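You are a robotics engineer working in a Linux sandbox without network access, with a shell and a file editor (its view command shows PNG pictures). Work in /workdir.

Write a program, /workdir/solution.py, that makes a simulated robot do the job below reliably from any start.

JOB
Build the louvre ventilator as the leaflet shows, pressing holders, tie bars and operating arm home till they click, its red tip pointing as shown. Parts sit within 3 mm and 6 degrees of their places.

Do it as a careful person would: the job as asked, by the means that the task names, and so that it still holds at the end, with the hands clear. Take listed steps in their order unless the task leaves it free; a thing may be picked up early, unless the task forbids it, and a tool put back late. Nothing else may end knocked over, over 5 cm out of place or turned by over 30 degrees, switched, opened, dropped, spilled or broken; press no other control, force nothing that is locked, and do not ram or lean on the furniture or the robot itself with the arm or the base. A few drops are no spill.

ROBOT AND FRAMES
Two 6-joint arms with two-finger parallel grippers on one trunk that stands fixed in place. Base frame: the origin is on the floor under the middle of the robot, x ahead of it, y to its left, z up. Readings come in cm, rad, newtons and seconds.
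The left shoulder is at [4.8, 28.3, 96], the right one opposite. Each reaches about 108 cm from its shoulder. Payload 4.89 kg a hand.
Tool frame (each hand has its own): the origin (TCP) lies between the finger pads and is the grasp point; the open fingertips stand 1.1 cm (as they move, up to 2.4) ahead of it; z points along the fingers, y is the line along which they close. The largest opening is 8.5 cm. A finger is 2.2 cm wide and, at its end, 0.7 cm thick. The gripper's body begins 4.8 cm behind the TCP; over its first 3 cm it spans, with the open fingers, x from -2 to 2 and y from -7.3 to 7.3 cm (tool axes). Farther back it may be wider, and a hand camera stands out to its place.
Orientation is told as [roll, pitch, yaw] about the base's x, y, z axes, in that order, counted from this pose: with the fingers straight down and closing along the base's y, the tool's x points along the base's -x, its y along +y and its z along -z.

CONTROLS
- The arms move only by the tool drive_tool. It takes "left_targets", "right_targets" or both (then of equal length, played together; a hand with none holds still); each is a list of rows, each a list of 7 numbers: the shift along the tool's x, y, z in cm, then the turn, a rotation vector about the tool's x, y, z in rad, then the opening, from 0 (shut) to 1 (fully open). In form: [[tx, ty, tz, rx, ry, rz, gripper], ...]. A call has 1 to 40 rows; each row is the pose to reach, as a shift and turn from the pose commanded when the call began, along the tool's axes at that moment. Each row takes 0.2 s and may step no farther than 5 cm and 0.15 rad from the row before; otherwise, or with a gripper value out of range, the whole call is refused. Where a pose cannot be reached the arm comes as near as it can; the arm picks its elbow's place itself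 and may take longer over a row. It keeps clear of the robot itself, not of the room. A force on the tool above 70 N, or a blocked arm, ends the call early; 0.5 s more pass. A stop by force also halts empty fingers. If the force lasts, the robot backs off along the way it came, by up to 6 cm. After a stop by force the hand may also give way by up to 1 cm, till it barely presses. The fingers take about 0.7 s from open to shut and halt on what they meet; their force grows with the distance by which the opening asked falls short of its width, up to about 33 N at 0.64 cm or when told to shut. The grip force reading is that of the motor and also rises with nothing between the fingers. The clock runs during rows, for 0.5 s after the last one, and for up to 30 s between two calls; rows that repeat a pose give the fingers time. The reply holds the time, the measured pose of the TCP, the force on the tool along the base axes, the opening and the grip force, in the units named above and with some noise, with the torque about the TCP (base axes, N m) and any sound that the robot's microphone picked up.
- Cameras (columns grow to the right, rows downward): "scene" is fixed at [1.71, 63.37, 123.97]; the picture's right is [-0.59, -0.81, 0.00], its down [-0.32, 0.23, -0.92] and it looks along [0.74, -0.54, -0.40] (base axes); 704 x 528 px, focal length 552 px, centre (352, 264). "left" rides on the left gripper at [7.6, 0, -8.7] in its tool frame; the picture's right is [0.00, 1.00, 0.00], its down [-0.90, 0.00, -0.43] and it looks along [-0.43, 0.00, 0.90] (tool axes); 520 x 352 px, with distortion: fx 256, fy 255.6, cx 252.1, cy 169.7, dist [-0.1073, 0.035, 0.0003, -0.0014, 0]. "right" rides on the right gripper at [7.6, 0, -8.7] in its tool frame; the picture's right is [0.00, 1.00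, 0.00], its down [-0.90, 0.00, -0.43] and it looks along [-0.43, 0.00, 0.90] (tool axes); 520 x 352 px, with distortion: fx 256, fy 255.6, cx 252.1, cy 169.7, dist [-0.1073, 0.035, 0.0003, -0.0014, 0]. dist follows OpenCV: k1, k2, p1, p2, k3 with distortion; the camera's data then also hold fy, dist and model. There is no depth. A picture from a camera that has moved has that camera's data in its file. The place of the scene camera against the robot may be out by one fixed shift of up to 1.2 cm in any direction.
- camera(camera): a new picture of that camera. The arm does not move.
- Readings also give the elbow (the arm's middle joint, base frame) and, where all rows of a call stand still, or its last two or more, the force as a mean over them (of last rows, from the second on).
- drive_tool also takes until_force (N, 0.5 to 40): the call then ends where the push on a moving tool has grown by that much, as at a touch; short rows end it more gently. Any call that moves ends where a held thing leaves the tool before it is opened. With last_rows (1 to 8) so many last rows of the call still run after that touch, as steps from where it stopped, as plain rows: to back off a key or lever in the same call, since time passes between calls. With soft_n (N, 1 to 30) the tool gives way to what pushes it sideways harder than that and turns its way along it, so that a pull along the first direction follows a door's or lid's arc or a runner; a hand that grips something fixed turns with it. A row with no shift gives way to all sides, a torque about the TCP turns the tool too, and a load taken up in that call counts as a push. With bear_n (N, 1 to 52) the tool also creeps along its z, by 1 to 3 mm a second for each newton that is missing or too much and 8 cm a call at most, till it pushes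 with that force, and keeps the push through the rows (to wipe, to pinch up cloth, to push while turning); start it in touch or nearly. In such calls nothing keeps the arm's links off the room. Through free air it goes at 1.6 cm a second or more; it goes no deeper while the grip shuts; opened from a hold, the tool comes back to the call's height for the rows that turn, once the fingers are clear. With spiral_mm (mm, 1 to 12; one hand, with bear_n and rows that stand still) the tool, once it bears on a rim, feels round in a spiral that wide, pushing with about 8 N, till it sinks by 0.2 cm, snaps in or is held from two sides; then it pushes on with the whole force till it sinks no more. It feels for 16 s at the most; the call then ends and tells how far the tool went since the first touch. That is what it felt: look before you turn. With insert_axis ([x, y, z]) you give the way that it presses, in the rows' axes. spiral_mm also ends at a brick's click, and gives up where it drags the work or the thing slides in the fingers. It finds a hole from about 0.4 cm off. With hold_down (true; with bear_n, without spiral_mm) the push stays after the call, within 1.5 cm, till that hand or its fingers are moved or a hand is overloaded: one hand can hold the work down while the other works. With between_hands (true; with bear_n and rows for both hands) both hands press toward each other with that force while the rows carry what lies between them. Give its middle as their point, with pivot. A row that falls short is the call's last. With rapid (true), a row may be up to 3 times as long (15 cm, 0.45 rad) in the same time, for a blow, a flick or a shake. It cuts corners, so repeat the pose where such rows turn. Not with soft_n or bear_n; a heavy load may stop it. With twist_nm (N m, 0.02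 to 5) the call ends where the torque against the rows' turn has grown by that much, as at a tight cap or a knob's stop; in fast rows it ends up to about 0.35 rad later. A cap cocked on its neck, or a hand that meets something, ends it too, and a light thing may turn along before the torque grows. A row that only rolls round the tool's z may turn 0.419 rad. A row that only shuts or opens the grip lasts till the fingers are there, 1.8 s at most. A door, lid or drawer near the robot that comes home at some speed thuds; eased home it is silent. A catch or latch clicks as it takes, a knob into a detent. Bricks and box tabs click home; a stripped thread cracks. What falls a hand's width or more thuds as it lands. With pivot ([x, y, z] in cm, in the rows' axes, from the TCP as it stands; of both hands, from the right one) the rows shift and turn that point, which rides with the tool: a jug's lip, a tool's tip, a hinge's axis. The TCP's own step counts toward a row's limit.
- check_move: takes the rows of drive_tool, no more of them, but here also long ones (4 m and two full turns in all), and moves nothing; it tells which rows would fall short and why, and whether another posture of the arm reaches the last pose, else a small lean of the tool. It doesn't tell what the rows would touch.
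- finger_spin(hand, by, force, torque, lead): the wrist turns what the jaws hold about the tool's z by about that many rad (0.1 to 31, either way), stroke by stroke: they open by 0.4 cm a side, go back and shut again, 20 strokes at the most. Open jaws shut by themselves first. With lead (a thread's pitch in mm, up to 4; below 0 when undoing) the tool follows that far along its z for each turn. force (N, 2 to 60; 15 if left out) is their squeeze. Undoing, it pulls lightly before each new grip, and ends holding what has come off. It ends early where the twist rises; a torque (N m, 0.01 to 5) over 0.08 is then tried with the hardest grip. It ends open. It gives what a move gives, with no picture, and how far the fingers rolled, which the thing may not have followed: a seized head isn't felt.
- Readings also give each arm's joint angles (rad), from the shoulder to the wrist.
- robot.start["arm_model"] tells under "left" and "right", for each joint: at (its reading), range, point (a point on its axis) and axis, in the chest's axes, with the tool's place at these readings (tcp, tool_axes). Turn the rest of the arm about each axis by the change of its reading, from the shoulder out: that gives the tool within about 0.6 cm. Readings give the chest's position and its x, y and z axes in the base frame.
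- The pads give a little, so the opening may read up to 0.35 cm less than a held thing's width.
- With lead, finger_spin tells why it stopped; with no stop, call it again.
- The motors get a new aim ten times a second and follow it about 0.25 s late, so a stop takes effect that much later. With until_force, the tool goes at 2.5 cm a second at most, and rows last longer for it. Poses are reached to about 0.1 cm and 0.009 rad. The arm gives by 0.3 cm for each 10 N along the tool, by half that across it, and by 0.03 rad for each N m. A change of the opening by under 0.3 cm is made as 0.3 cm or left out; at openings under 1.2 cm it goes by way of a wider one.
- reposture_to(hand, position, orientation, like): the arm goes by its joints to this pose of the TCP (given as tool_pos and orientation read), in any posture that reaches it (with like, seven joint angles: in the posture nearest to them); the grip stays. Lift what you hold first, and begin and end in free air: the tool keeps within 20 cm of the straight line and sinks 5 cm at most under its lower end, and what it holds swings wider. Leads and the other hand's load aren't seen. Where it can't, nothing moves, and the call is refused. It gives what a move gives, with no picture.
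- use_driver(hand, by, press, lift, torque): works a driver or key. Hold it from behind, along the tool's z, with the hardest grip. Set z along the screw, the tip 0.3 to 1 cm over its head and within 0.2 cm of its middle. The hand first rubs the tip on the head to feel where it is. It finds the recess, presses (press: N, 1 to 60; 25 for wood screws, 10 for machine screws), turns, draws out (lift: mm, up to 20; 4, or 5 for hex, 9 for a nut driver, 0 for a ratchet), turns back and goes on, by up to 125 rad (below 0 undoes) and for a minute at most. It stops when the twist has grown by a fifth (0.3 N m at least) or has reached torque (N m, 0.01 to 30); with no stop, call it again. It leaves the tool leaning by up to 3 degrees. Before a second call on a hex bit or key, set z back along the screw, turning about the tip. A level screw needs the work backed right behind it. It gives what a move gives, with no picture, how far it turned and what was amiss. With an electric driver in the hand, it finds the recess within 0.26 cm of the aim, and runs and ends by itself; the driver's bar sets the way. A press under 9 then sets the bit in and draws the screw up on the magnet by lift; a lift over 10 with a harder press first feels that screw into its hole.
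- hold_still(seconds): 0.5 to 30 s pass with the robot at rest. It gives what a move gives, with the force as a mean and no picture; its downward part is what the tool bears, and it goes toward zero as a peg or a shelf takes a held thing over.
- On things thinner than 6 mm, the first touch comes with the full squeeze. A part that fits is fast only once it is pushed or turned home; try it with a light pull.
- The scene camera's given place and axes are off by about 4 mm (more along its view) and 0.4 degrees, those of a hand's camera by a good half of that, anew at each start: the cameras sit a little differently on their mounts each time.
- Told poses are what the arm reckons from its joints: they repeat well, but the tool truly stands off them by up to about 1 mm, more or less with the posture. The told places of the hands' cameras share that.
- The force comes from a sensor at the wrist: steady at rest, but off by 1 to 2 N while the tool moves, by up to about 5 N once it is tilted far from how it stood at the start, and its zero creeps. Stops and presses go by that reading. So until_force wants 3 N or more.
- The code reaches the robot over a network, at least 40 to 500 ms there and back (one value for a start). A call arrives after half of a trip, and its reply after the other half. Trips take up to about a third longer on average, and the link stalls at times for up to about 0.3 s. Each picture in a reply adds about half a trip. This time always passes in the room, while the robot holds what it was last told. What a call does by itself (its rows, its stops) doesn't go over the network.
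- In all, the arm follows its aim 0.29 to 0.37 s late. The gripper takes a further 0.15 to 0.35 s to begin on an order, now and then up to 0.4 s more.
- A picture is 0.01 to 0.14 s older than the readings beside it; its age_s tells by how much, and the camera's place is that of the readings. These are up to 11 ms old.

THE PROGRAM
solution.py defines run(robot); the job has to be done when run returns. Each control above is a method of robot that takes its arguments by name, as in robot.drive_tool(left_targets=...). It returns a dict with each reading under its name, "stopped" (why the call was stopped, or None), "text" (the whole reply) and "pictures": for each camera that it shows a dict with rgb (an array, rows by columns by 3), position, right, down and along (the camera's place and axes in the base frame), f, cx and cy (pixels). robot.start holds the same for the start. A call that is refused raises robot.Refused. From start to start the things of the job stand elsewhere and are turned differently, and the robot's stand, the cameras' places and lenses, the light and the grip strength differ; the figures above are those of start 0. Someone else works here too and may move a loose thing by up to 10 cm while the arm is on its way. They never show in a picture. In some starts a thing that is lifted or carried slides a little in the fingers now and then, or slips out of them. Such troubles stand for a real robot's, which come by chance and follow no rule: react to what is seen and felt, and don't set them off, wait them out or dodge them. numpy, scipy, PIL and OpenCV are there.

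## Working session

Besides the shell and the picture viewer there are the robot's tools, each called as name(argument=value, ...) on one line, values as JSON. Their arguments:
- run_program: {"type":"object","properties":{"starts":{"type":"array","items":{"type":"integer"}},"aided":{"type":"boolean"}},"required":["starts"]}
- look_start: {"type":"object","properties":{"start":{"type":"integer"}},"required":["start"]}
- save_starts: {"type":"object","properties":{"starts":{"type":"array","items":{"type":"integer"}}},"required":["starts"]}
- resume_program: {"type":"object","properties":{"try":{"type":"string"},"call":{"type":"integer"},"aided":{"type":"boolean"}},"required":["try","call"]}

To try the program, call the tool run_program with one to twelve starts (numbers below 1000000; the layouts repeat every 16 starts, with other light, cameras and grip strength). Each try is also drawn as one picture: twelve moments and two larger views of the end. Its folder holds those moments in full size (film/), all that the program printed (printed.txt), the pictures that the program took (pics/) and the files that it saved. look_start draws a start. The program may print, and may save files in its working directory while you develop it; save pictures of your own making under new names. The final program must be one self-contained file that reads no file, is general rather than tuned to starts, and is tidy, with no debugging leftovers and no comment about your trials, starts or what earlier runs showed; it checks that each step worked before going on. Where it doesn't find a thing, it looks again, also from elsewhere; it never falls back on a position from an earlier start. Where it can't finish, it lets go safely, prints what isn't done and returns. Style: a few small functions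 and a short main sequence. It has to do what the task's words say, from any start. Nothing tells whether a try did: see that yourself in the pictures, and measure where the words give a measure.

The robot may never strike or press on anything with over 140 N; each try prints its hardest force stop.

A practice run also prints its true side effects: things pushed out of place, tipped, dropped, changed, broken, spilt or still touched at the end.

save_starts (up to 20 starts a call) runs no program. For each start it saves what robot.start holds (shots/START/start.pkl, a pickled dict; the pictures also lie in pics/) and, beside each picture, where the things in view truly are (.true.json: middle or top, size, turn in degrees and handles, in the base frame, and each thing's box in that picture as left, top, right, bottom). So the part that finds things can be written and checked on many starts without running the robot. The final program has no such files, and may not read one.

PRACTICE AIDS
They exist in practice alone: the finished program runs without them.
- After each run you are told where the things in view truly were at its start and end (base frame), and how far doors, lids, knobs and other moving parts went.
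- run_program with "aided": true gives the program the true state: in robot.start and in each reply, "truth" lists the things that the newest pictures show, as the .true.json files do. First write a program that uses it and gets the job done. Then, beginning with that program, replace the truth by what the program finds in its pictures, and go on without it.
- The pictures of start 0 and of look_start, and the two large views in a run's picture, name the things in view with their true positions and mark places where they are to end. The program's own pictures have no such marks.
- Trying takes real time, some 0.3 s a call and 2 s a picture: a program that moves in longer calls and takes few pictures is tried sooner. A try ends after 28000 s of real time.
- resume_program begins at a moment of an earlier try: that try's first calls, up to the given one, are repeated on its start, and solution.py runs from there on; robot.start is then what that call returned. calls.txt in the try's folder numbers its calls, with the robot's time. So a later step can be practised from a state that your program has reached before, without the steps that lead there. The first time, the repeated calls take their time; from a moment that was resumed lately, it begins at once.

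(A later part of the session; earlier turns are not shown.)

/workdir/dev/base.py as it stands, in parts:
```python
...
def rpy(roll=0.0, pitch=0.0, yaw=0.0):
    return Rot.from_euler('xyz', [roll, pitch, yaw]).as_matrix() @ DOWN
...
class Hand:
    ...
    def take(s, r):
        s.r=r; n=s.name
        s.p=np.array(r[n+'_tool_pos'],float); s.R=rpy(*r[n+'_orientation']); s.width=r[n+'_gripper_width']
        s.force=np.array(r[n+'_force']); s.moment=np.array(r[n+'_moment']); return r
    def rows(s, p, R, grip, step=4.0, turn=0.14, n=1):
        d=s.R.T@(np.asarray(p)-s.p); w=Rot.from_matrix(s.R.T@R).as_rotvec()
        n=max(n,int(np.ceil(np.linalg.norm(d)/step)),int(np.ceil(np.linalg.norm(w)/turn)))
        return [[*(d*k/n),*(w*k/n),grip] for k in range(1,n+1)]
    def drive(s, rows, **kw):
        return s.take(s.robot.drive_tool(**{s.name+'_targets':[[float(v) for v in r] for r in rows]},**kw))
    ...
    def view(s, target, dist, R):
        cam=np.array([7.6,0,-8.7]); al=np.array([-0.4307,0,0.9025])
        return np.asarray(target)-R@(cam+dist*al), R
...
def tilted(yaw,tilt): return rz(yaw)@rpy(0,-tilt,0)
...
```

View /workdir/view/a.png

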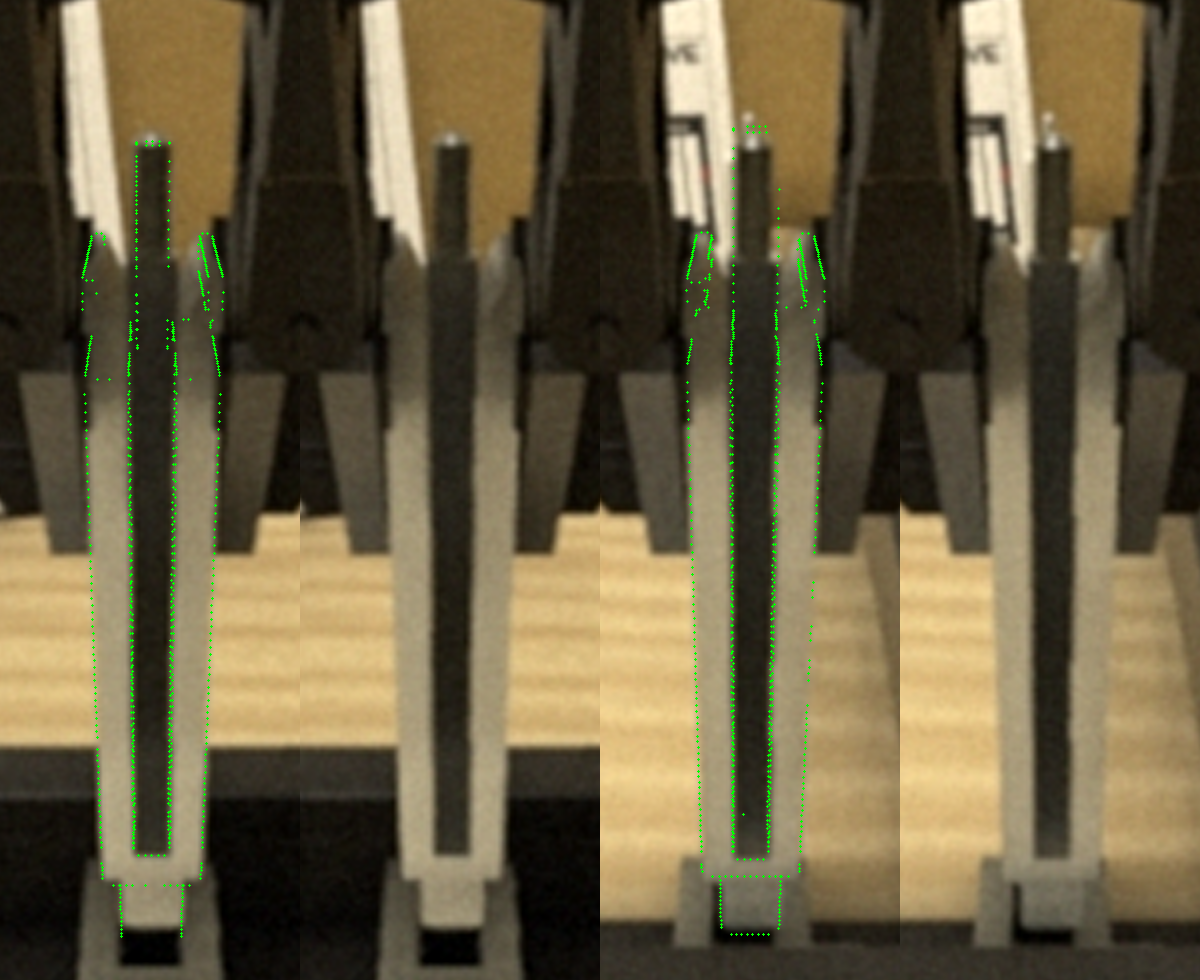

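```bash
cd /workdir; ls; ls dev runs shots | head -100; cat dev/base.py; cat dev/geo.py; cat dev/show.py; cat dev/pr.sh
```

```text
dev
pics
runs
shots
solution.py
start0
view
dev:
__pycache__
base.py
calL0.pkl
fit_frame.py
fit_frame2.py
fit_frame3.py
fit_more.py
fit_rest.py
fit_slat.py
frame0.pkl
frame1.pkl
frame2.pkl
frame3.pkl
frames.pkl
geo.py
pr.sh
show.py
survey.py

runs:
002_start0
003_start0
004_start0
005_start0
006_start0
007_start0
008_start0
009_start0

shots:
0
1
10
11
12
13
14
15
2
3
4
5
6
7
8
9
import numpy as np, cv2, pickle
from scipy.spatial.transform import Rotation as Rot
DOWN = np.diag([-1.0, 1.0, -1.0])
def rpy(roll=0.0, pitch=0.0, yaw=0.0):
    return Rot.from_euler('xyz', [roll, pitch, yaw]).as_matrix() @ DOWN
def cam_R(p): return np.array([p['right'], p['down'], p['along']], float)
def cam_K(p): return np.array([[p['f'],0,p['cx']],[0,p.get('fy',p['f']),p['cy']],[0,0,1.0]])
def project(p, X):
    X=np.asarray(X,float); c=(X-np.asarray(p['position']))@cam_R(p).T
    x,y=c[...,0]/c[...,2],c[...,1]/c[...,2]
    k1,k2,p1,p2,k3=p.get('dist',np.zeros(5)); r=x*x+y*y; s=1+r*(k1+r*(k2+r*k3))
    u=x*s+2*p1*x*y+p2*(r+2*x*x); v=y*s+p1*(r+2*y*y)+2*p2*x*y
    return np.stack([p['f']*u+p['cx'],p.get('fy',p['f'])*v+p['cy']],-1)
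def ray(p, uv):
    uv=np.asarray(uv,float).reshape(-1,1,2)
    n=cv2.undistortPointsIter(uv,cam_K(p),np.asarray(p.get('dist',np.zeros(5)),float),None,None,(3,30,1e-9)).reshape(-1,2)
    return np.c_[n,np.ones(len(n))]@cam_R(p)
def onplane(p, uv, z):
    d=ray(p,uv); o=np.asarray(p['position']); return o+d*((z-o[2])/d[:,2:3])
class Hand:
    def __init__(s, robot, name):
        s.robot, s.name = robot, name; s.take(robot.start); s.grip=min(1.0,s.width/8.5)
    def take(s, r):
        s.r=r; n=s.name
        s.p=np.array(r[n+'_tool_pos'],float); s.R=rpy(*r[n+'_orientation']); s.width=r[n+'_gripper_width']
        s.force=np.array(r[n+'_force']); s.moment=np.array(r[n+'_moment']); return r
    def rows(s, p, R, grip, step=4.0, turn=0.14, n=1):
        d=s.R.T@(np.asarray(p)-s.p); w=Rot.from_matrix(s.R.T@R).as_rotvec()
        n=max(n,int(np.ceil(np.linalg.norm(d)/step)),int(np.ceil(np.linalg.norm(w)/turn)))
        return [[*(d*k/n),*(w*k/n),grip] for k in range(1,n+1)]
    def drive(s, rows, **kw):
        return s.take(s.robot.drive_tool(**{s.name+'_targets':[[float(v) for v in r] for r in rows]},**kw))
    def go(s, p, R=None, grip=None, step=4.0, n=1, **kw):
        if grip is not None: s.grip=grip
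        R=s.R if R is None else R
        r=s.drive(s.rows(p,R,s.grip,step=step,n=n),**kw)
        if r['stopped']: print(s.name,'stopped:',r['stopped'])
        return r
    def shot(s):
        r=s.robot.camera(camera=s.name); pic=dict(r['pictures'][s.name]); 
        pic['tool_p']=s.p.copy(); pic['tool_R']=s.R.copy(); return pic
    def view(s, target, dist, R):
        cam=np.array([7.6,0,-8.7]); al=np.array([-0.4307,0,0.9025])
        return np.asarray(target)-R@(cam+dist*al), R
def rz(a): return Rot.from_euler('z',a).as_matrix()
def tilted(yaw,tilt): return rz(yaw)@rpy(0,-tilt,0)
def brief(h,tag=''):
    r=h.r; extra=[l for l in r['text'].split('\n') if not l.startswith(('left_','right_','chest','t:','truth','left joints','right joints','stops so'))]
    print(tag,'p',h.p,'o',r[h.name+'_orientation'],'F',h.force,'M',h.moment,'w',h.width,r[h.name+'_finger_force'],extra)
def shift(h,d,n=1,hold=0,**kw):
    d=h.R.T@np.asarray(d,float)
    return h.drive([[*(d*k/n),0,0,0,h.grip] for k in range(1,n+1)]+[[*d,0,0,0,h.grip]]*hold,**kw)
def jaws(h,w):
    h.grip=w/8.5; return h.drive([[0,0,0,0,0,0,h.grip]]*2)
def truth(r,name):
    return [t for t in (r.get('truth') or {}).get('things',[]) if t['name']==name] if isinstance(r.get('truth'),dict) else [t for t in r.get('truth') or [] if t['name']==name]

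def tr(robot,name,near=None):
    T=[t for t in robot.camera(camera='scene')['truth'] if t['name']==name]
    if near is not None: T=[min(T,key=lambda t:np.linalg.norm(np.array(t['centre'][:2])-near[:2]))]
    print('  truth',[(t['centre'],t['yaw'],t['tilt']) for t in T])
"""development tool: fit dimensions of box models to several pictures"""
from base import *
from scipy.optimize import least_squares
from scipy.ndimage import map_coordinates, gaussian_filter
def corrected(p,c):
    q=dict(p); T=p['tool_R']
    q['position']=np.asarray(p['position'])+T@c[:3]
    D=Rot.from_rotvec(T@c[3:]).as_matrix()
    for k in ('right','down','along'): q[k]=D@(np.asarray(p[k])/np.linalg.norm(p[k]))
    return q
def box_edges(boxes,counts=None,step=0.25):
    P=[];T=[];cn=[];I=[]
    for bi,b in enumerate(boxes):
        b=np.asarray(b,float).reshape(3,2)
        for ax in range(3):
            o=[a for a in range(3) if a!=ax]
            n=counts[len(cn)] if counts else max(2,int((b[ax,1]-b[ax,0])/step)); cn.append(n)
            L=b[ax,1]-b[ax,0]; m=min(0.15,L*0.3)
            s=np.linspace(b[ax,0]+m,b[ax,1]-m,n)
            for i in (0,1):
                for j in (0,1):
                    X=np.zeros((n,3));X[:,ax]=s;X[:,o[0]]=b[o[0],i];X[:,o[1]]=b[o[1],j]
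                    P.append(X);T.append(np.tile(np.eye(3)[ax],(n,1)))
    return np.vstack(P),np.vstack(T),cn
def inside(X,boxes):
    B=np.asarray(boxes,float).reshape(-1,3,2)
    return ((X[:,None]>B[None,:,:,0])&(X[:,None]<B[None,:,:,1])).all(2).any(1)
def real_edge(P,T,boxes,floor=True):
    a=np.roll(T,1,1);b=np.roll(T,2,1);e=0.02
    q=np.array([inside(P+e*(i*a+j*b),boxes)|(floor&((P+e*(i*a+j*b))[:,2]<0)) for i,j in((1,1),(1,-1),(-1,-1),(-1,1))]).sum(0)
    return (q==1)|(q==3)
def seen(P,eye,boxes):
    B=np.asarray(boxes,float).reshape(-1,3,2); d=eye-P; d/=np.linalg.norm(d,axis=1,keepdims=True); d[np.abs(d)<1e-9]=1e-9
    t0=(B[None,:,:,0]+0.005-P[:,None])/d[:,None];t1=(B[None,:,:,1]-0.005-P[:,None])/d[:,None]
    lo=np.minimum(t0,t1).max(2);hi=np.maximum(t0,t1).min(2)
    return ~((hi>np.maximum(lo,0.0))).any(1)
def finger_mask(uv):
    u,v=uv[:,0],uv[:,1]; a=np.abs(u-252)
    return (v>315)|((a>78)&(a<135)&(v>200))|((a>100)&(a<175)&(v>215+(a-135)*0.9))|((a>70)&(v>262))
def rz(a): return Rot.from_euler('z',a).as_matrix()
def measure(p,X,T,reach,lin=False):
    g=p.setdefault('gray',np.log(p['rgb'].astype(float).mean(2)+12) if lin=='log' else p['rgb'].astype(float).mean(2))
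    uv=project(p,X);t=project(p,X+0.05*T)-uv;L=np.linalg.norm(t,axis=1);t/=L[:,None]+1e-9;n=t[:,::-1]*[1,-1]
    s=np.arange(-reach-1,reach+1.01,0.25)
    prof=0
    for k in(-1,0,1):
        q=uv[:,None]+s[None,:,None]*n[:,None]+k*t[:,None]*0.8
        prof=prof+map_coordinates(g,[q[...,1],q[...,0]],order=3,mode='nearest')/3
    d=np.abs(prof[:,4:]-prof[:,:-4]);s=s[2:-2]
    pk=np.zeros_like(d,bool);pk[:,1:-1]=(d[:,1:-1]>=d[:,:-2])&(d[:,1:-1]>d[:,2:])
    sc=np.where(pk,d*np.exp(-0.5*(s/reach)**2),0);i=sc.argmax(1).clip(1,len(s)-2);r=np.arange(len(i))
    a,b,c=d[r,i-1],d[r,i],d[r,i+1];off=s[i]+0.25*0.5*(a-c)/np.minimum(a-2*b+c,-1e-9)
    ok=(sc.max(1)>2.5)&(uv[:,0]>4)&(uv[:,0]<g.shape[1]-5)&(uv[:,1]>4)&(uv[:,1]<g.shape[0]-5)&(L>0.15)
    if g.shape[0]<400: ok&=~finger_mask(uv)
    return uv+np.where(ok,off,0)[:,None]*n,n,ok,np.minimum(b/12,1)
def fit(pics,model,par,free,cal,fitcal=True,reaches=(3,2,1.5,1.5),step=0.25,floor=True):
    """model(par)->list of (boxes,R,origin)"""
    par=dict(par);cal=np.array(cal,float)
    for reach in reaches:
        obs=[];parts=model(par);E=[box_edges(b,step=step) for b,_,_ in parts]
        keep=[real_edge(e[0],e[1],b,floor) for e,(b,_,_) in zip(E,parts)]
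        def world(par):
            return np.vstack([box_edges(b,e[2])[0][k]@R.T+o for (b,R,o),e,k in zip(model(par),E,keep)])
        X=world(par);T=np.vstack([e[1][k]@R.T for (b,R,o),e,k in zip(parts,E,keep)])
        for p in pics:
            q=corrected(p,cal);v=(X-q['position'])@q['along']>3
            v&=np.linalg.norm(np.cross(X-q['position'],q['along']),axis=1)<1.4*((X-q['position'])@q['along'])
            for b,R,o in parts: v&=seen((X-o)@R,(q['position']-o)@R,b)
            idx=np.nonzero(v)[0];uv,n,ok,w=measure(q,X[idx],T[idx],reach);obs.append((idx[ok],uv[ok],n[ok],w[ok]))
        def res(x):
            pp={**par,**dict(zip(free,x))};c=x[len(free):] if fitcal else cal;X=world(pp)
            return np.concatenate([((project(corrected(p,c),X[i])-uv)*n).sum(1)*w for p,(i,uv,n,w) in zip(pics,obs)])
        r=least_squares(res,np.r_[[par[k] for k in free],cal if fitcal else []],loss='cauchy',f_scale=0.15*reach,max_nfev=12,x_scale='jac')
        par.update(zip(free,r.x));cal=r.x[len(free):] if fitcal else cal
    print('n',len(r.fun),'med',np.median(np.abs(r.fun)).round(3),{k:round(float(par[k]),3) for k in free},'cal',cal.round(4).tolist())
    return par,cal,[(project(corrected(p,cal),world(par)[i]),uv) for p,(i,uv,n,w) in zip(pics,obs)]
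def overlay(p,o,scale=3,crop=None,gain=1.5):
    im=cv2.resize(np.clip(p['rgb']*float(gain),0,255).astype(np.uint8),None,fx=scale,fy=scale,interpolation=cv2.INTER_CUBIC)
    for a in o[0]: cv2.circle(im,tuple(np.round((a+.5)*scale-.5).astype(int).tolist()),1,(0,255,0),-1)
    if crop: im=im[crop[1]*scale:crop[3]*scale,crop[0]*scale:crop[2]*scale]
    return im[::-1,::-1].copy()
def frame_model(q):
    B=[]
    for s in(1,-1):
        B.append([*sorted([s*q['ui'],s*q['uo']]),-q['vo'],q['vo'],0,q['H']])
        B.append([-q['ui'],q['ui'],*sorted([s*q['vi'],s*q['vo']]),0,q['H']])
        B.append([*sorted([s*q['ul'],s*q['ui']]),-q['vi'],q['vi'],0,q['hl']])
        for k in range(-2,3):
            u,v=s*q['row'],k*q['pitch']
            for t in(1,-1):
                B.append([u-q['su'],u+q['su'],*sorted([v+t*q['hv'],v+t*q['sv']]),q['hl'],q['hs']])
                B.append([*sorted([u+t*q['hu'],u+t*q['su']]),v-q['hv'],v+q['hv'],q['hl'],q['hs']])
    B.append([q['tu']-q['tl'],q['tu']+q['tl'],q['tv']-q['tw'],q['tv']+q['tw'],q['H'],q['th']])
    return [(B,rz(q['yaw']),np.array([q['x'],q['y'],74.0]))]
import pickle,sys,cv2,numpy as np
def montage(ims,cols,scale,out):
    ims=[cv2.resize(i,None,fx=scale,fy=scale,interpolation=cv2.INTER_CUBIC) for i in ims]
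    h=max(i.shape[0] for i in ims); w=max(i.shape[1] for i in ims)
    ims=[cv2.copyMakeBorder(i,0,h-i.shape[0],0,w-i.shape[1],0) for i in ims]
    while len(ims)%cols: ims.append(np.zeros_like(ims[0]))
    cv2.imwrite(out,np.vstack([np.hstack(ims[i:i+cols]) for i in range(0,len(ims),cols)])[...,::-1])
from base import *
def ortho(p,c,half,z,ppc=40,yaw=0,grid=1.0,gain=1.0):
    """top view: up=+x (rotated by yaw), left=+y"""
    hx,hy=half
    a,b=np.meshgrid(np.arange(hx,-hx,-1/ppc),np.arange(hy,-hy,-1/ppc),indexing='ij')
    X=np.stack([c[0]+a*np.cos(yaw)-b*np.sin(yaw),c[1]+a*np.sin(yaw)+b*np.cos(yaw),np.full_like(a,z)],-1)
    uv=project(p,X).astype(np.float32)
    im=cv2.remap(p['rgb'],uv[...,0],uv[...,1],cv2.INTER_CUBIC)
    im=np.clip(im*float(gain),0,255).astype(np.uint8)
    if grid:
        for x in np.arange(-np.floor(hx),hx+.01,grid):
            for y in np.arange(-np.floor(hy),hy+.01,grid):
                cv2.circle(im,(int(round((hy-y)*ppc)),int(round((hx-x)*ppc))),1 if (x or y) else 3,(0,255,0),-1)
    return im
#!/bin/bash
# short form of the newest printed.txt
d=$(ls -d /workdir/runs/* | tail -1)
sed 's/  */ /g; s/; the commanded pose is now the measured one//; s/(the readings are from after the stop)//' $d/printed.txt | cut -c1-${1:-220}
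```

```bash
cd /workdir; cat solution.py; ls start0/pics; cat start0/pics/*.json | head -80
```

```text
import sys; sys.path.insert(0,'/workdir/dev')
from base import *
def press(H,top,tag,n=16,lim=48):
    jaws(H,0); H.go(top+[0,0,2.45+3]); H.go(top+[0,0,2.45+.2])
    for k in range(n):
        shift(H,[0,0,-.4],2,2); brief(H,f'{tag}{k}')
        if H.force[2]>lim or 'heard' in H.r['text']: break
    shift(H,[0,0,8],4)
def run(robot):
    L,H=Hand(robot,'left'),Hand(robot,'right')
    L.go([50,50,105])
    pics={}
    G=np.array([77.47-3.35,-27.17,76.55]);S=np.array([65.72,10.0-3.35,88.15]);Rg=tilted(.005,0)
    H.go([*G[:2],92],Rg,grip=3/8.5); H.go(G+[0,0,5],Rg)
    H.go(G,Rg,step=2); jaws(H,0); shift(H,[0,0,14],4,2)
    Rp=tilted(np.pi/2,0)
    H.go([75,-10,91],tilted(0.3,0)); H.go(S+[0,0,2],Rp); H.go(S+[0,0,.4],Rp); H.go(S+[0,0,.4],Rp); brief(H,'above')
    for k in range(8):
        r=shift(H,[0,0,-.3],2,2); brief(H,f'down{k}')
        if H.force[2]>8: break
    H.go(H.p); jaws(H,3); shift(H,[0,0,5],4); tr(robot,'tie bar'); pics['loose']=H.shot()
    for b in (-3.35,10,-10):
        press(H,np.array([65.72,10+b,86.1]),f'bar{b} '); tr(robot,'tie bar')
    jaws(H,8.5); pics['pressed']=H.shot()
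    H.go([75,-10,95],tilted(0.3,0))
    yaw=1.403; hub=np.array([58.369,-13.742,76.6]); G=hub; Rg=tilted(yaw,0)
    H.go([*G[:2],92],Rg,grip=3/8.5); H.go(G+[0,0,5],Rg); H.go(G,Rg,step=2); jaws(H,0)
    shift(H,[0,0,14],4,2)
    S=np.array([77.03-5,9.96-18,76.6+4.8]); Rp=tilted(0,0)
    H.go(S+[0,0,9],Rp); H.go(S+[0,0,.4],Rp); H.go(S+[0,0,.4],Rp); pics['armabove']=H.shot(); brief(H,'above')
    for k in range(14):
        r=shift(H,[0,0,-.3],2,2); brief(H,f'down{k}')
        if H.force[2]>28 or 'heard' in H.r['text']: break
    H.go(H.p); jaws(H,3); shift(H,[0,0,6],4); pics['armafter']=H.shot()
    press(H,np.array([72.03,-8.04,79.5]),'arm ')
    H.go([58,5,95],rpy(),grip=0); H.go([60,10,78.5]); shift(H,[8.5,0,0],10)
    shift(H,[-3,0,0]); shift(H,[0,0,15],4)
    pickle.dump(pics,open('x.pkl','wb'))
000_left.json
000_left.png
000_right.json
000_right.png
000_scene.json
000_scene.png
{"position": [47.58, 24.15, 111.72], "right": [-0.0014, 1.0, -0.0023], "down": [0.9025, 0.0022, 0.4307], "along": [0.4307, -0.0014, -0.9025], "f": 256.0, "cx": 252.1, "cy": 169.7, "fy": 255.6, "dist": [-0.1073, 0.035, 0.0003, -0.0014, 0], "model": "radial", "age_s": 0.029}{"position": [46.48, -14.85, 115.73], "right": [0.0003, 1.0, -0.0006], "down": [0.9022, 0.0001, 0.4313], "along": [0.4313, -0.0007, -0.9022], "f": 256.0, "cx": 252.1, "cy": 169.7, "fy": 255.6, "dist": [-0.1073, 0.035, 0.0003, -0.0014, 0], "model": "radial", "age_s": 0.028}{"position": [1.71, 63.37, 123.97], "right": [-0.5867, -0.8098, 0.0], "down": [-0.3234, 0.2343, -0.9168], "along": [0.7424, -0.5379, -0.3993], "f": 551.5, "cx": 352.0, "cy": 264.0, "age_s": 0.052}
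```

View /workdir/start0/pics/000_scene.png

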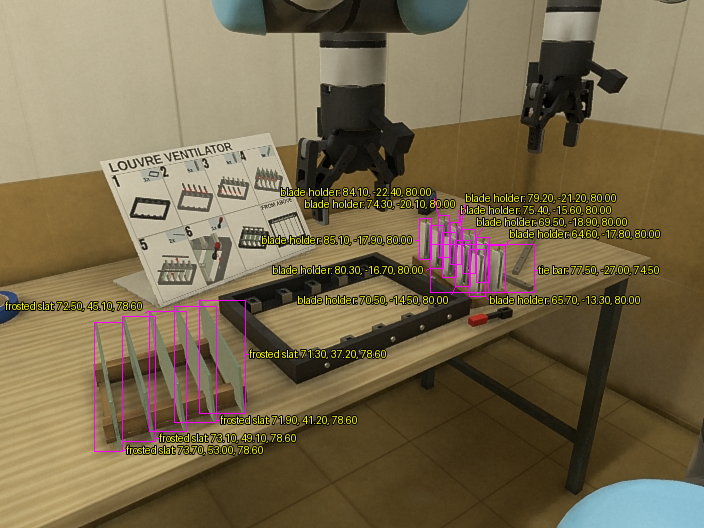

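```bash
cd /workdir; ls view | head -80; ls runs/009_start0 runs/009_start0/pics | head -40; dev/pr.sh 260; ls shots/3 shots/3/pics
```

```text
a.png
b.png
c.png
leaf0.png
scene_0.png
scene_1.png
scene_2.png
scene_3.png
runs/009_start0:
calls.txt
film
film.png
pics
printed.txt
solution.py
x.pkl

runs/009_start0/pics:
215_scene.json
215_scene.png
216_right.json
216_right.png
230_scene.json
230_scene.png
246_scene.json
246_scene.png
257_scene.json
257_scene.png
259_right.json
259_right.png
270_right.json
270_right.png
282_right.json
282_right.png
above p [65.66 6.66 88.48] o [-0.002, -0.005, 1.574] F [-0.1 -0.1 -0.2] M [ 0. -0.02 0. ] w 1.39 32.9 []
down0 p [65.66 6.65 88.25] o [-0.003, -0.005, 1.574] F [-0.6 0.1 -0.1] M [-0.06 -0.09 0.01] w 1.39 32.7 []
down1 p [65.71 6.66 88.12] o [-0.005, 0.0, 1.573] F [-0.5 0.2 2.9] M [-0.22 -0.13 -0.02] w 1.39 33.1 []
down2 p [65.73 6.67 87.86] o [-0.005, 0.005, 1.574] F [-0.4 1.1 3.6] M [-0.39 -0.05 0. ] w 1.39 32.8 []
down3 p [65.74 6.67 87.72] o [-0.007, 0.004, 1.574] F [0.1 0.1 7.5] M [-0.43 0.04 0.02] w 1.39 32.8 []
down4 p [65.76 6.65 87.71] o [-0.009, 0.0, 1.574] F [-0.4 1. 12.5] M [-0.33 0.06 0.05] w 1.39 33.1 []
 truth [([65.8, 10.0, 85.5], 90.0, 3)]
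bar-3.35 0 p [65.79 6.61 88.63] o [-0.003, -0.005, 1.574] F [-0.6 0.3 5. ] M [-0.15 0. 0. ] w 0.0 23.6 []
bar-3.35 1 p [65.83 6.64 88.62] o [-0.005, -0.003, 1.576] F [-1.4 -0.2 12.4] M [-0.24 0.04 0.03] w 0.0 22.9 []
bar-3.35 2 p [65.81 6.65 88.61] o [-0.008, -0.004, 1.576] F [-1.8 1.1 20.3] M [-0.35 -0.02 0.04] w 0.0 23.6 []
bar-3.35 3 p [65.82 6.68 88.59] o [-0.01, -0.004, 1.576] F [-2.8 0.5 27.3] M [-0.4 0.03 0.04] w 0.0 22.7 []
bar-3.35 4 p [65.83 6.73 88.58] o [-0.014, -0.002, 1.576] F [-3.1 -0.4 32.8] M [-0.48 -0.02 0.05] w 0.0 22.7 []
bar-3.35 5 p [65.87 6.74 88.57] o [-0.015, 0.0, 1.576] F [-3.6 -0.4 40.7] M [-0.55 -0.01 0.06] w 0.0 23.5 []
bar-3.35 6 p [65.88 6.76 88.56] o [-0.019, 0.002, 1.576] F [-4.3 -0.6 47.7] M [-0.67 0.04 0.05] w 0.0 23.2 []
bar-3.35 7 p [65.9 6.79 88.55] o [-0.021, 0.003, 1.576] F [-5.7 -1.4 55. ] M [-0.77 0.07 0.05] w 0.0 23.3 []
 truth [([65.8, 10.0, 85.5], 90.0, 3)]
bar10 0 p [65.79 19.96 88.43] o [-0.003, -0.003, 1.574] F [0. 0.5 0. ] M [-0.08 0.02 0.01] w 0.0 26.5 []
bar10 1 p [65.8 19.97 88.03] o [-0.003, -0.003, 1.574] F [0.3 0.3 0.2] M [-0.05 0.05 0.01] w 0.0 25.6 []
bar10 2 p [65.82 19.98 88.02] o [-0.005, -0.003, 1.572] F [0. 0.3 7.2] M [-0.17 0.09 0.01] w 0.0 22.7 []
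bar10 3 p [65.84 20.03 88. ] o [-0.007, -0.002, 1.572] F [-0.2 -0.4 14. ] M [-0.21 0.17 -0.04] w 0.0 23.0 []
bar10 4 p [65.84 20.03 88. ] o [-0.01, -0.004, 1.573] F [-0.6 0.6 20.4] M [-0.27 0.14 -0.04] w 0.0 22.8 []
bar10 5 p [65.87 20.06 87.99] o [-0.012, -0.002, 1.573] F [-1.5 0.2 27.7] M [-0.34 0.11 -0.05] w 0.0 22.7 []
bar10 6 p [65.9 20.11 87.99] o [-0.014, -0.002, 1.571] F [-2.4 -0.4 34.1] M [-0.48 0.16 -0.08] w 0.0 22.3 []
bar10 7 p [65.88 20.12 87.98] o [-0.018, -0.001, 1.572] F [-2.3 0.6 41.1] M [-0.5 0.15 -0.08] w 0.0 22.7 []
bar10 8 p [65.88 20.15 87.97] o [-0.021, 0.0, 1.573] F [-1.8 -0.9 47.9] M [-0.6 0.14 -0.05] w 0.0 22.4 []
bar10 9 p [65.92 20.17 87.98] o [-0.022, 0.0, 1.571] F [-4. -0.7 54.8] M [-0.68 0.15 -0.09] w 0.0 22.8 []
 truth [([65.7, 10.1, 85.5], 90.0, 3)]
bar-10 0 p [ 6.572e+01 -1.000e-02 8.890e+01] o [-0.007, 0.0, 1.576] F [-1.8 -0.7 12.9] M [-0.17 -0.08 0.05] w 0.0 23.0 []
bar-10 1 p [6.578e+01 2.000e-02 8.888e+01] o [-0.009, 0.002, 1.576] F [-2. -0.6 18.5] M [-0.28 -0.02 0.08] w 0.0 22.9 []
bar-10 2 p [6.576e+01 3.000e-02 8.887e+01] o [-0.012, 0.004, 1.576] F [-2.1 -0.3 26.3] M [-0.42 -0.05 0.05] w 0.0 22.9 []
bar-10 3 p [6.580e+01 6.000e-02 8.888e+01] o [-0.014, 0.005, 1.578] F [-3. -1.3 33.9] M [-0.46 0. 0.1 ] w 0.0 22.9 []
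bar-10 4 p [65.85 0.09 88.87] o [-0.018, 0.007, 1.578] F [-3.8 -1.1 41.5] M [-0.56 -0.04 0.11] w 0.0 22.5 []
bar-10 5 p [65.85 0.1 88.85] o [-0.019, 0.007, 1.578] F [-4.9 -1.2 49. ] M [-0.63 -0.01 0.13] w 0.0 23.4 []
 truth [([65.8, 10.1, 85.0], 90.0, 0)]
above p [71.97 -8.02 81.78] o [0.002, 0.005, 0.0] F [-0.1 0.6 0.1] M [-0.1 -0.01 0. ] w 1.61 32.7 []
down0 p [71.97 -8.01 81.57] o [0.002, 0.005, 0.0] F [-0.6 0.3 0.2] M [-0.05 -0.07 0.01] w 1.61 32.9 []
down1 p [71.99 -8.02 81.23] o [0.002, 0.005, 0.0] F [0.1 0.2 0.4] M [-0.03 -0.09 0.02] w 1.61 32.6 []
down2 p [72. -8.01 80.92] o [0.002, 0.005, 0.0] F [-0.2 0.4 -0.1] M [-0.02 -0.1 0.01] w 1.61 33.4 []
down3 p [72. -8.03 80.58] o [0.002, 0.005, 0.0] F [-0.4 0.4 -0.4] M [-0.07 -0.05 0.01] w 1.61 32.7 []
down4 p [72.02 -8. 80.36] o [0.002, 0.005, 0.0] F [ 0. -0.4 0.9] M [ 0.05 -0.02 0. ] w 1.61 32.7 []
down5 p [72.06 -7.98 80.35] o [0.002, 0.003, 0.0] F [-0.8 0. 5.9] M [-0.03 -0.05 0. ] w 1.61 32.5 []
down6 p [72.09 -8.02 80.33] o [0.003, 0.0, 0.0] F [-1.3 0.4 11.4] M [ 0.02 -0.01 0. ] w 1.61 32.5 []
down7 p [72.03 -7.98 80.23] o [0.001, -0.002, 0.0] F [-3.3 0.1 15.8] M [-0.04 -0.04 -0.03] w 1.61 32.4 ['heard: snap']
arm 0 p [71.99 -7.99 81.78] o [0.002, 0.003, 0.0] F [-0.3 -0.1 -0.1] M [ 0.01 -0.04 0.01] w 0.0 23.7 []
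arm 1 p [72.01 -7.97 81.6 ] o [0.002, 0.002, 0.0] F [-1.3 -0.1 5.1] M [-0.09 0.02 -0.01] w 0.0 23.0 []
arm 2 p [72.01 -7.97 81.6 ] o [0.002, 0.002, 0.0] F [-3.9 -0.7 12.6] M [-0.16 0.02 -0.02] w 0.0 22.6 []
arm 3 p [72.01 -7.97 81.6 ] o [0.002, 0.002, 0.0] F [-5.8 -2. 20.6] M [-0.12 0.14 -0.02] w 0.0 23.0 []
arm 4 p [72.01 -7.97 81.59] o [0.002, 0.0, 0.0] F [-8.2 -2.8 28.9] M [-0.18 0.17 -0.02] w 0.0 23.1 []
arm 5 p [72.01 -7.97 81.59] o [0.002, 0.0, 0.0] F [-10.3 -3.8 37.1] M [-0.16 0.23 -0.02] w 0.0 23.0 []
arm 6 p [72.02 -7.97 81.59] o [0.002, 0.0, 0.0] F [-12.2 -4.5 45.4] M [-0.22 0.31 -0.03] w 0.0 23.2 []
arm 7 p [72.03 -7.96 81.59] o [0.002, 0.0, -0.002] F [-13.7 -5.3 52.9] M [-0.22 0.41 -0.02] w 0.0 23.1 []
shots/3:
pics
start.pkl

shots/3/pics:
000_left.json
000_left.png
000_left.true.json
000_right.json
000_right.png
000_right.true.json
000_scene.json
000_scene.png
000_scene.true.json
```

```bash
cd /workdir; df -h . | tail -1; python3 -c "
import pickle,numpy as np,sys,cv2,scipy
print(sys.version,np.__version__,cv2.__version__,scipy.__version__)
s=pickle.load(open('shots/3/start.pkl','rb'))
print(s.keys())
for h in ('left','right'):
    m=s['arm_model'][h]
    print(h,{k:v for k,v in m.items() if k!='joints'})
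    for j in m.get('joints',[]): print('  ',j)
print(s['text'][:1500])
for n in range(16):
    s=pickle.load(open(f'shots/{n}/start.pkl','rb')); print(n,s['chest position'],s['chest axes'][0],s['left_tool_pos'],s['right_tool_pos'],s['left_orientation'])
"
```

```text
/dev/vda        252G  1.6G   80G   2% /
3.13.15 (main, Aug  5 2026, 12:25:43) [GCC 15.3.0] 2.3.5 4.12.0 1.16.1
dict_keys(['stopped', 'text', 't', 'left_tool_pos', 'left_orientation', 'left_force', 'left_moment', 'left_gripper_width', 'left_finger_force', 'left_joint angles', 'left_elbow', 'right_tool_pos', 'right_orientation', 'right_force', 'right_moment', 'right_gripper_width', 'right_finger_force', 'right_joint angles', 'right_elbow', 'chest position', 'chest axes', 'pictures', 'arm_model'])
left {'at': [0.21328, 0.05219, 0.0, 1.64515, 1.69786, 1.5708, 0.21293], 'range': [[-2.96706, 2.96706], [-1.65806, 1.95477], [0.0, 0.0], [0.03491, 2.86234], [-1.15192, 4.76475], [-2.96706, 2.96706], [-3.05433, 3.05433]], 'point': [[6.0, 42.0, 0.0], [3.08, 28.51, 0.0], [3.08, 28.51, 0.0], [8.02, 40.85, 42.44], [46.03, 32.62, 37.49], [43.34, 20.21, 37.49], [53.12, 18.09, 27.5]], 'axis': [[0.0, 0.0, -1.0], [0.2116, 0.9774, 0.0], [0.0, 0.0, 0.0], [0.2116, 0.9774, 0.0], [-0.2116, -0.9774, 0.0], [0.9774, -0.2116, 0.0004], [-0.0004, 0.0001, 1.0]], 'slides': [False, False, False, False, False, False, False], 'tcp': [53.12, 18.09, 13.29], 'tool_axes': [[-1.0, 0.0003, -0.0004], [0.0003, 1.0, -0.0001], [0.0004, -0.0001, -1.0]]}
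right {'at': [-0.04416, 0.07522, 0.0, 1.69838, 1.77343, 1.5708, -0.04294], 'range': [[-2.96706, 2.96706], [-1.65806, 1.95477], [0.0, 0.0], [0.03491, 2.86234], [-1.15192, 4.76475], [-2.96706, 2.96706], [-3.05433, 3.05433]], 'point': [[6.0, -42.0, 0.0], [6.61, -28.21, 0.0], [6.61, -28.21, 0.0], [9.22, -41.44, 42.38], [47.58, -43.13, 34.49], [48.14, -30.45, 34.49], [58.13, -30.89, 24.49]], 'axis': [[0.0, 0.0, 1.0], [0.0441, 0.999, 0.0], [0.0, 0.0, 0.0], [0.0441, 0.999, 0.0], [-0.0441, -0.999, 0.0], [-0.999, 0.0441, 0.0001], [-0.0001, 0.0, -1.0]], 'slides': [False, False, False, False, False, False, False], 'tcp': [58.13, -30.89, 10.28], 'tool_axes': [[-1.0, 0.0012, 0.0001], [0.0012, 1.0, 0.0], [-0.0001, 0.0, -1.0]]}
t: 0.0
left_tool_pos: [53.11, 18.07, 109.3]
left_orientation: [0.0, 0.0, 0.0]
left_force: [0.0, 0.0, 0.0]
left_moment: [0.0, 0.0, 0.0]
left_gripper_width: 8.51
left_finger_force: 0.1
left_joint angles: [0.213, 0.052, 0.0, 1.646, 1.698, 1.571, 0.213]
left_elbow: [8.0, 40.78, 138.4]
right_tool_pos: [58.11, -30.9, 106.27]
right_orientation: [0.0, 0.0, -0.002]
right_force: [0.0, 0.0, 0.0]
right_moment: [0.0, 0.0, 0.0]
right_gripper_width: 8.51
right_finger_force: 0.1
right_joint angles: [-0.044, 0.075, 0.0, 1.698, 1.773, 1.571, -0.044]
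right_elbow: [9.21, -41.41, 138.41]
chest position: [-0.01, -0.02, 96.0]
chest axes: [[1.0, -0.0002, 0.0], [0.0002, 1.0, 0.0], [0.0, 0.0, 1.0]]
0 [0.01, 0.01, 96.0] [1.0, -0.0002, 0.0] [55.07, 24.13, 103.03] [54.02, -14.84, 107.11] [-0.002, 0.0, 0.002]
1 [-0.01, -0.01, 95.99] [1.0, -0.0002, 0.0] [65.26, 34.6, 104.33] [70.79, -27.3, 101.05] [0.0, 0.0, -0.002]
2 [0.02, -0.01, 95.98] [1.0, -0.0002, 0.0] [53.98, 15.13, 108.38] [37.24, -63.92, 101.11] [0.0, 0.0, 0.0]
3 [-0.01, -0.02, 96.0] [1.0, -0.0002, 0.0] [53.11, 18.07, 109.3] [58.11, -30.9, 106.27] [0.0, 0.0, 0.0]
4 [0.01, -0.0, 95.99] [1.0, -0.0002, 0.0] [54.37, 13.61, 102.43] [59.17, -39.39, 105.27] [0.0, 0.0, 0.0]
5 [0.02, -0.0, 96.0] [1.0, -0.0002, 0.0] [60.91, 15.17, 105.99] [62.5, -33.9, 100.13] [0.0, 0.0, 0.0]
6 [-0.01, 0.01, 95.99] [1.0, -0.0002, 0.0] [64.92, 37.61, 102.77] [68.28, -17.91, 99.87] [0.0, 0.0, 0.0]
7 [-0.0, -0.03, 96.0] [1.0, -0.0002, 0.0] [52.75, 18.88, 102.15] [62.68, -28.62, 99.45] [0.0, 0.002, 0.0]
8 [-0.01, 0.01, 96.02] [1.0, -0.0002, 0.0] [65.35, 27.03, 99.31] [66.55, -35.66, 102.2] [0.0, 0.0, 0.0]
9 [0.02, 0.03, 96.01] [1.0, -0.0002, 0.0] [61.99, 27.8, 105.84] [59.22, -32.47, 99.62] [0.0, 0.0, 0.0]
10 [0.0, 0.0, 96.0] [1.0, -0.0002, 0.0] [67.59, 33.58, 107.11] [60.12, -27.05, 101.32] [0.0, 0.0, 0.0]
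11 [-0.0, -0.02, 95.99] [1.0, 0.0, 0.0] [59.16, 17.73, 103.55] [62.22, -40.2, 100.81] [0.0, 0.002, -0.002]
12 [-0.01, 0.01, 96.01] [1.0, -0.0002, 0.0] [72.4, 28.39, 98.75] [56.44, -22.37, 100.2] [0.0, 0.0, 0.0]
13 [-0.01, -0.01, 95.99] [1.0, -0.0002, 0.0] [63.56, 28.25, 105.48] [38.47, -61.35, 99.15] [0.0, 0.0, 0.0]
14 [-0.02, -0.0, 95.99] [1.0, -0.0002, 0.0] [53.12, 17.65, 100.36] [68.12, -31.4, 105.4] [0.0, 0.0, -0.002]
15 [0.02, 0.0, 96.0] [1.0, -0.0002, 0.0] [56.41, 28.11, 106.02] [50.79, -23.62, 103.18] [0.0, 0.0, 0.0]
```

```bash
cd /workdir; python3 -c "
import pickle
print(pickle.load(open('dev/frames.pkl','rb')))" | cut -c1-400
cat > solution.py <<'EOF'
import sys; sys.path.insert(0,'/workdir/dev')
from base import *
F=[(77.0,10.0),(77.9,.5),(76.9,.1),(82.7,-6.9),(78,-4.5),(77.4,-2.1),(82.3,17.7),(81.2,1.4),(77.1,5.7),(78.6,1.6),(84,8.1),(78.5,-4.7),(78.6,6),(77.1,5.9),(78,6.4),(87.6,9.9)]
def run(robot):
    starts=[pickle.load(open(f'/workdir/shots/{n}/start.pkl','rb')) for n in range(16)]
    n=int(np.argmin([np.linalg.norm(np.array(s['left_tool_pos']+s['right_tool_pos'])-np.array(robot.start['left_tool_pos']+robot.start['right_tool_pos'])) for s in starts]))
    pics={'truth':robot.start.get('truth')}
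    H={s:Hand(robot,k) for s,k in((1,'left'),(-1,'right'))}
    def go(h,p,R):
        r=h.drive((lambda a:a+a[-1:]*2)(h.rows(p,R,1.0)))
        if 'reach' in r['text'] or r['stopped']: print(h.name,p,r['stopped'],'reach' in r['text'])
    def shot(h,tag):
        r=robot.camera(camera=h.name); h.take(r); p=dict(r['pictures'][h.name]); p['tool_p']=h.p.copy(); p['tool_R']=h.R.copy(); p['hand']=h.name; p['width']=h.width; pics[h.name[0]+tag]=p
    for s,h in H.items(): go(h,[*h.p[:2],110],rpy()); go(h,[50,50*s,110],rpy())
    for s,h in H.items():
        for tag,p in (('A',[58,44*s,110]),('B',[79,42*s,110]),('C',[77,14*s,110]),('D',[56,14*s,110])):
            go(h,p,rpy()); shot(h,tag)
        c=np.array([*F[n],76])
        for k,(yaw,tilt,d,off) in enumerate(((0,0,34,[-3,0,0]),(-1.3*s,0,30,[-4,0,0]),(0,-.3,28,[-6,0,0]),(1.2*s,0,28,[-6,0,0]),(0,.45,30,[3,0,0]))):
            p,R=h.view(c+off,d,tilted(yaw,tilt)); go(h,p,R); shot(h,f'k{k}')
        go(h,[55,25*s,108],rpy()); go(h,[50,50*s,110],rpy())
    pickle.dump(pics,open(f'/workdir/dev/survey{n}.pkl','wb')) if False else pickle.dump(pics,open('survey.pkl','wb'))
    print('layout',n)
EOF
python3 - <<'EOF'
import sys; sys.path.insert(0,'/workdir/dev')
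from base import *
for s in (1,-1):
  for k,(yaw,tilt,d,off) in enumerate(((0,0,34,[-3,0,0]),(-1.3*s,0,30,[-4,0,0]),(0,-.3,28,[-6,0,0]),(1.2*s,0,28,[-6,0,0]),(0,.45,30,[3,0,0]))):
    print(Hand.view(None,np.array([0,0,76.])+off,d,tilted(yaw,tilt))[0].round(1))
EOF
```

```text
{0: [np.float64(76.90761004721286), np.float64(10.714758931138828), np.float64(0.002778741913339486)], 1: [np.float64(77.93053334938497), np.float64(0.46561933342342005), np.float64(0.008064232670164942)], 2: [np.float64(76.89561473485672), np.float64(0.09040910062160076), np.float64(0.000966196644773722)], 3: [np.float64(82.7322192837559), np.float64(-6.909865505549836), np.float64(0.009285484861
[-10.   0.  98.]
[-5.4  5.1 94.4]
[-5.4  0.  93.1]
[-7.6 -4.2 92.6]
[-9.8  0.  90.2]
[-10.   0.  98.]
[-5.4 -5.1 94.4]
[-5.4  0.  93.1]
[-7.6  4.2 92.6]
[-9.8  0.  90.2]
```

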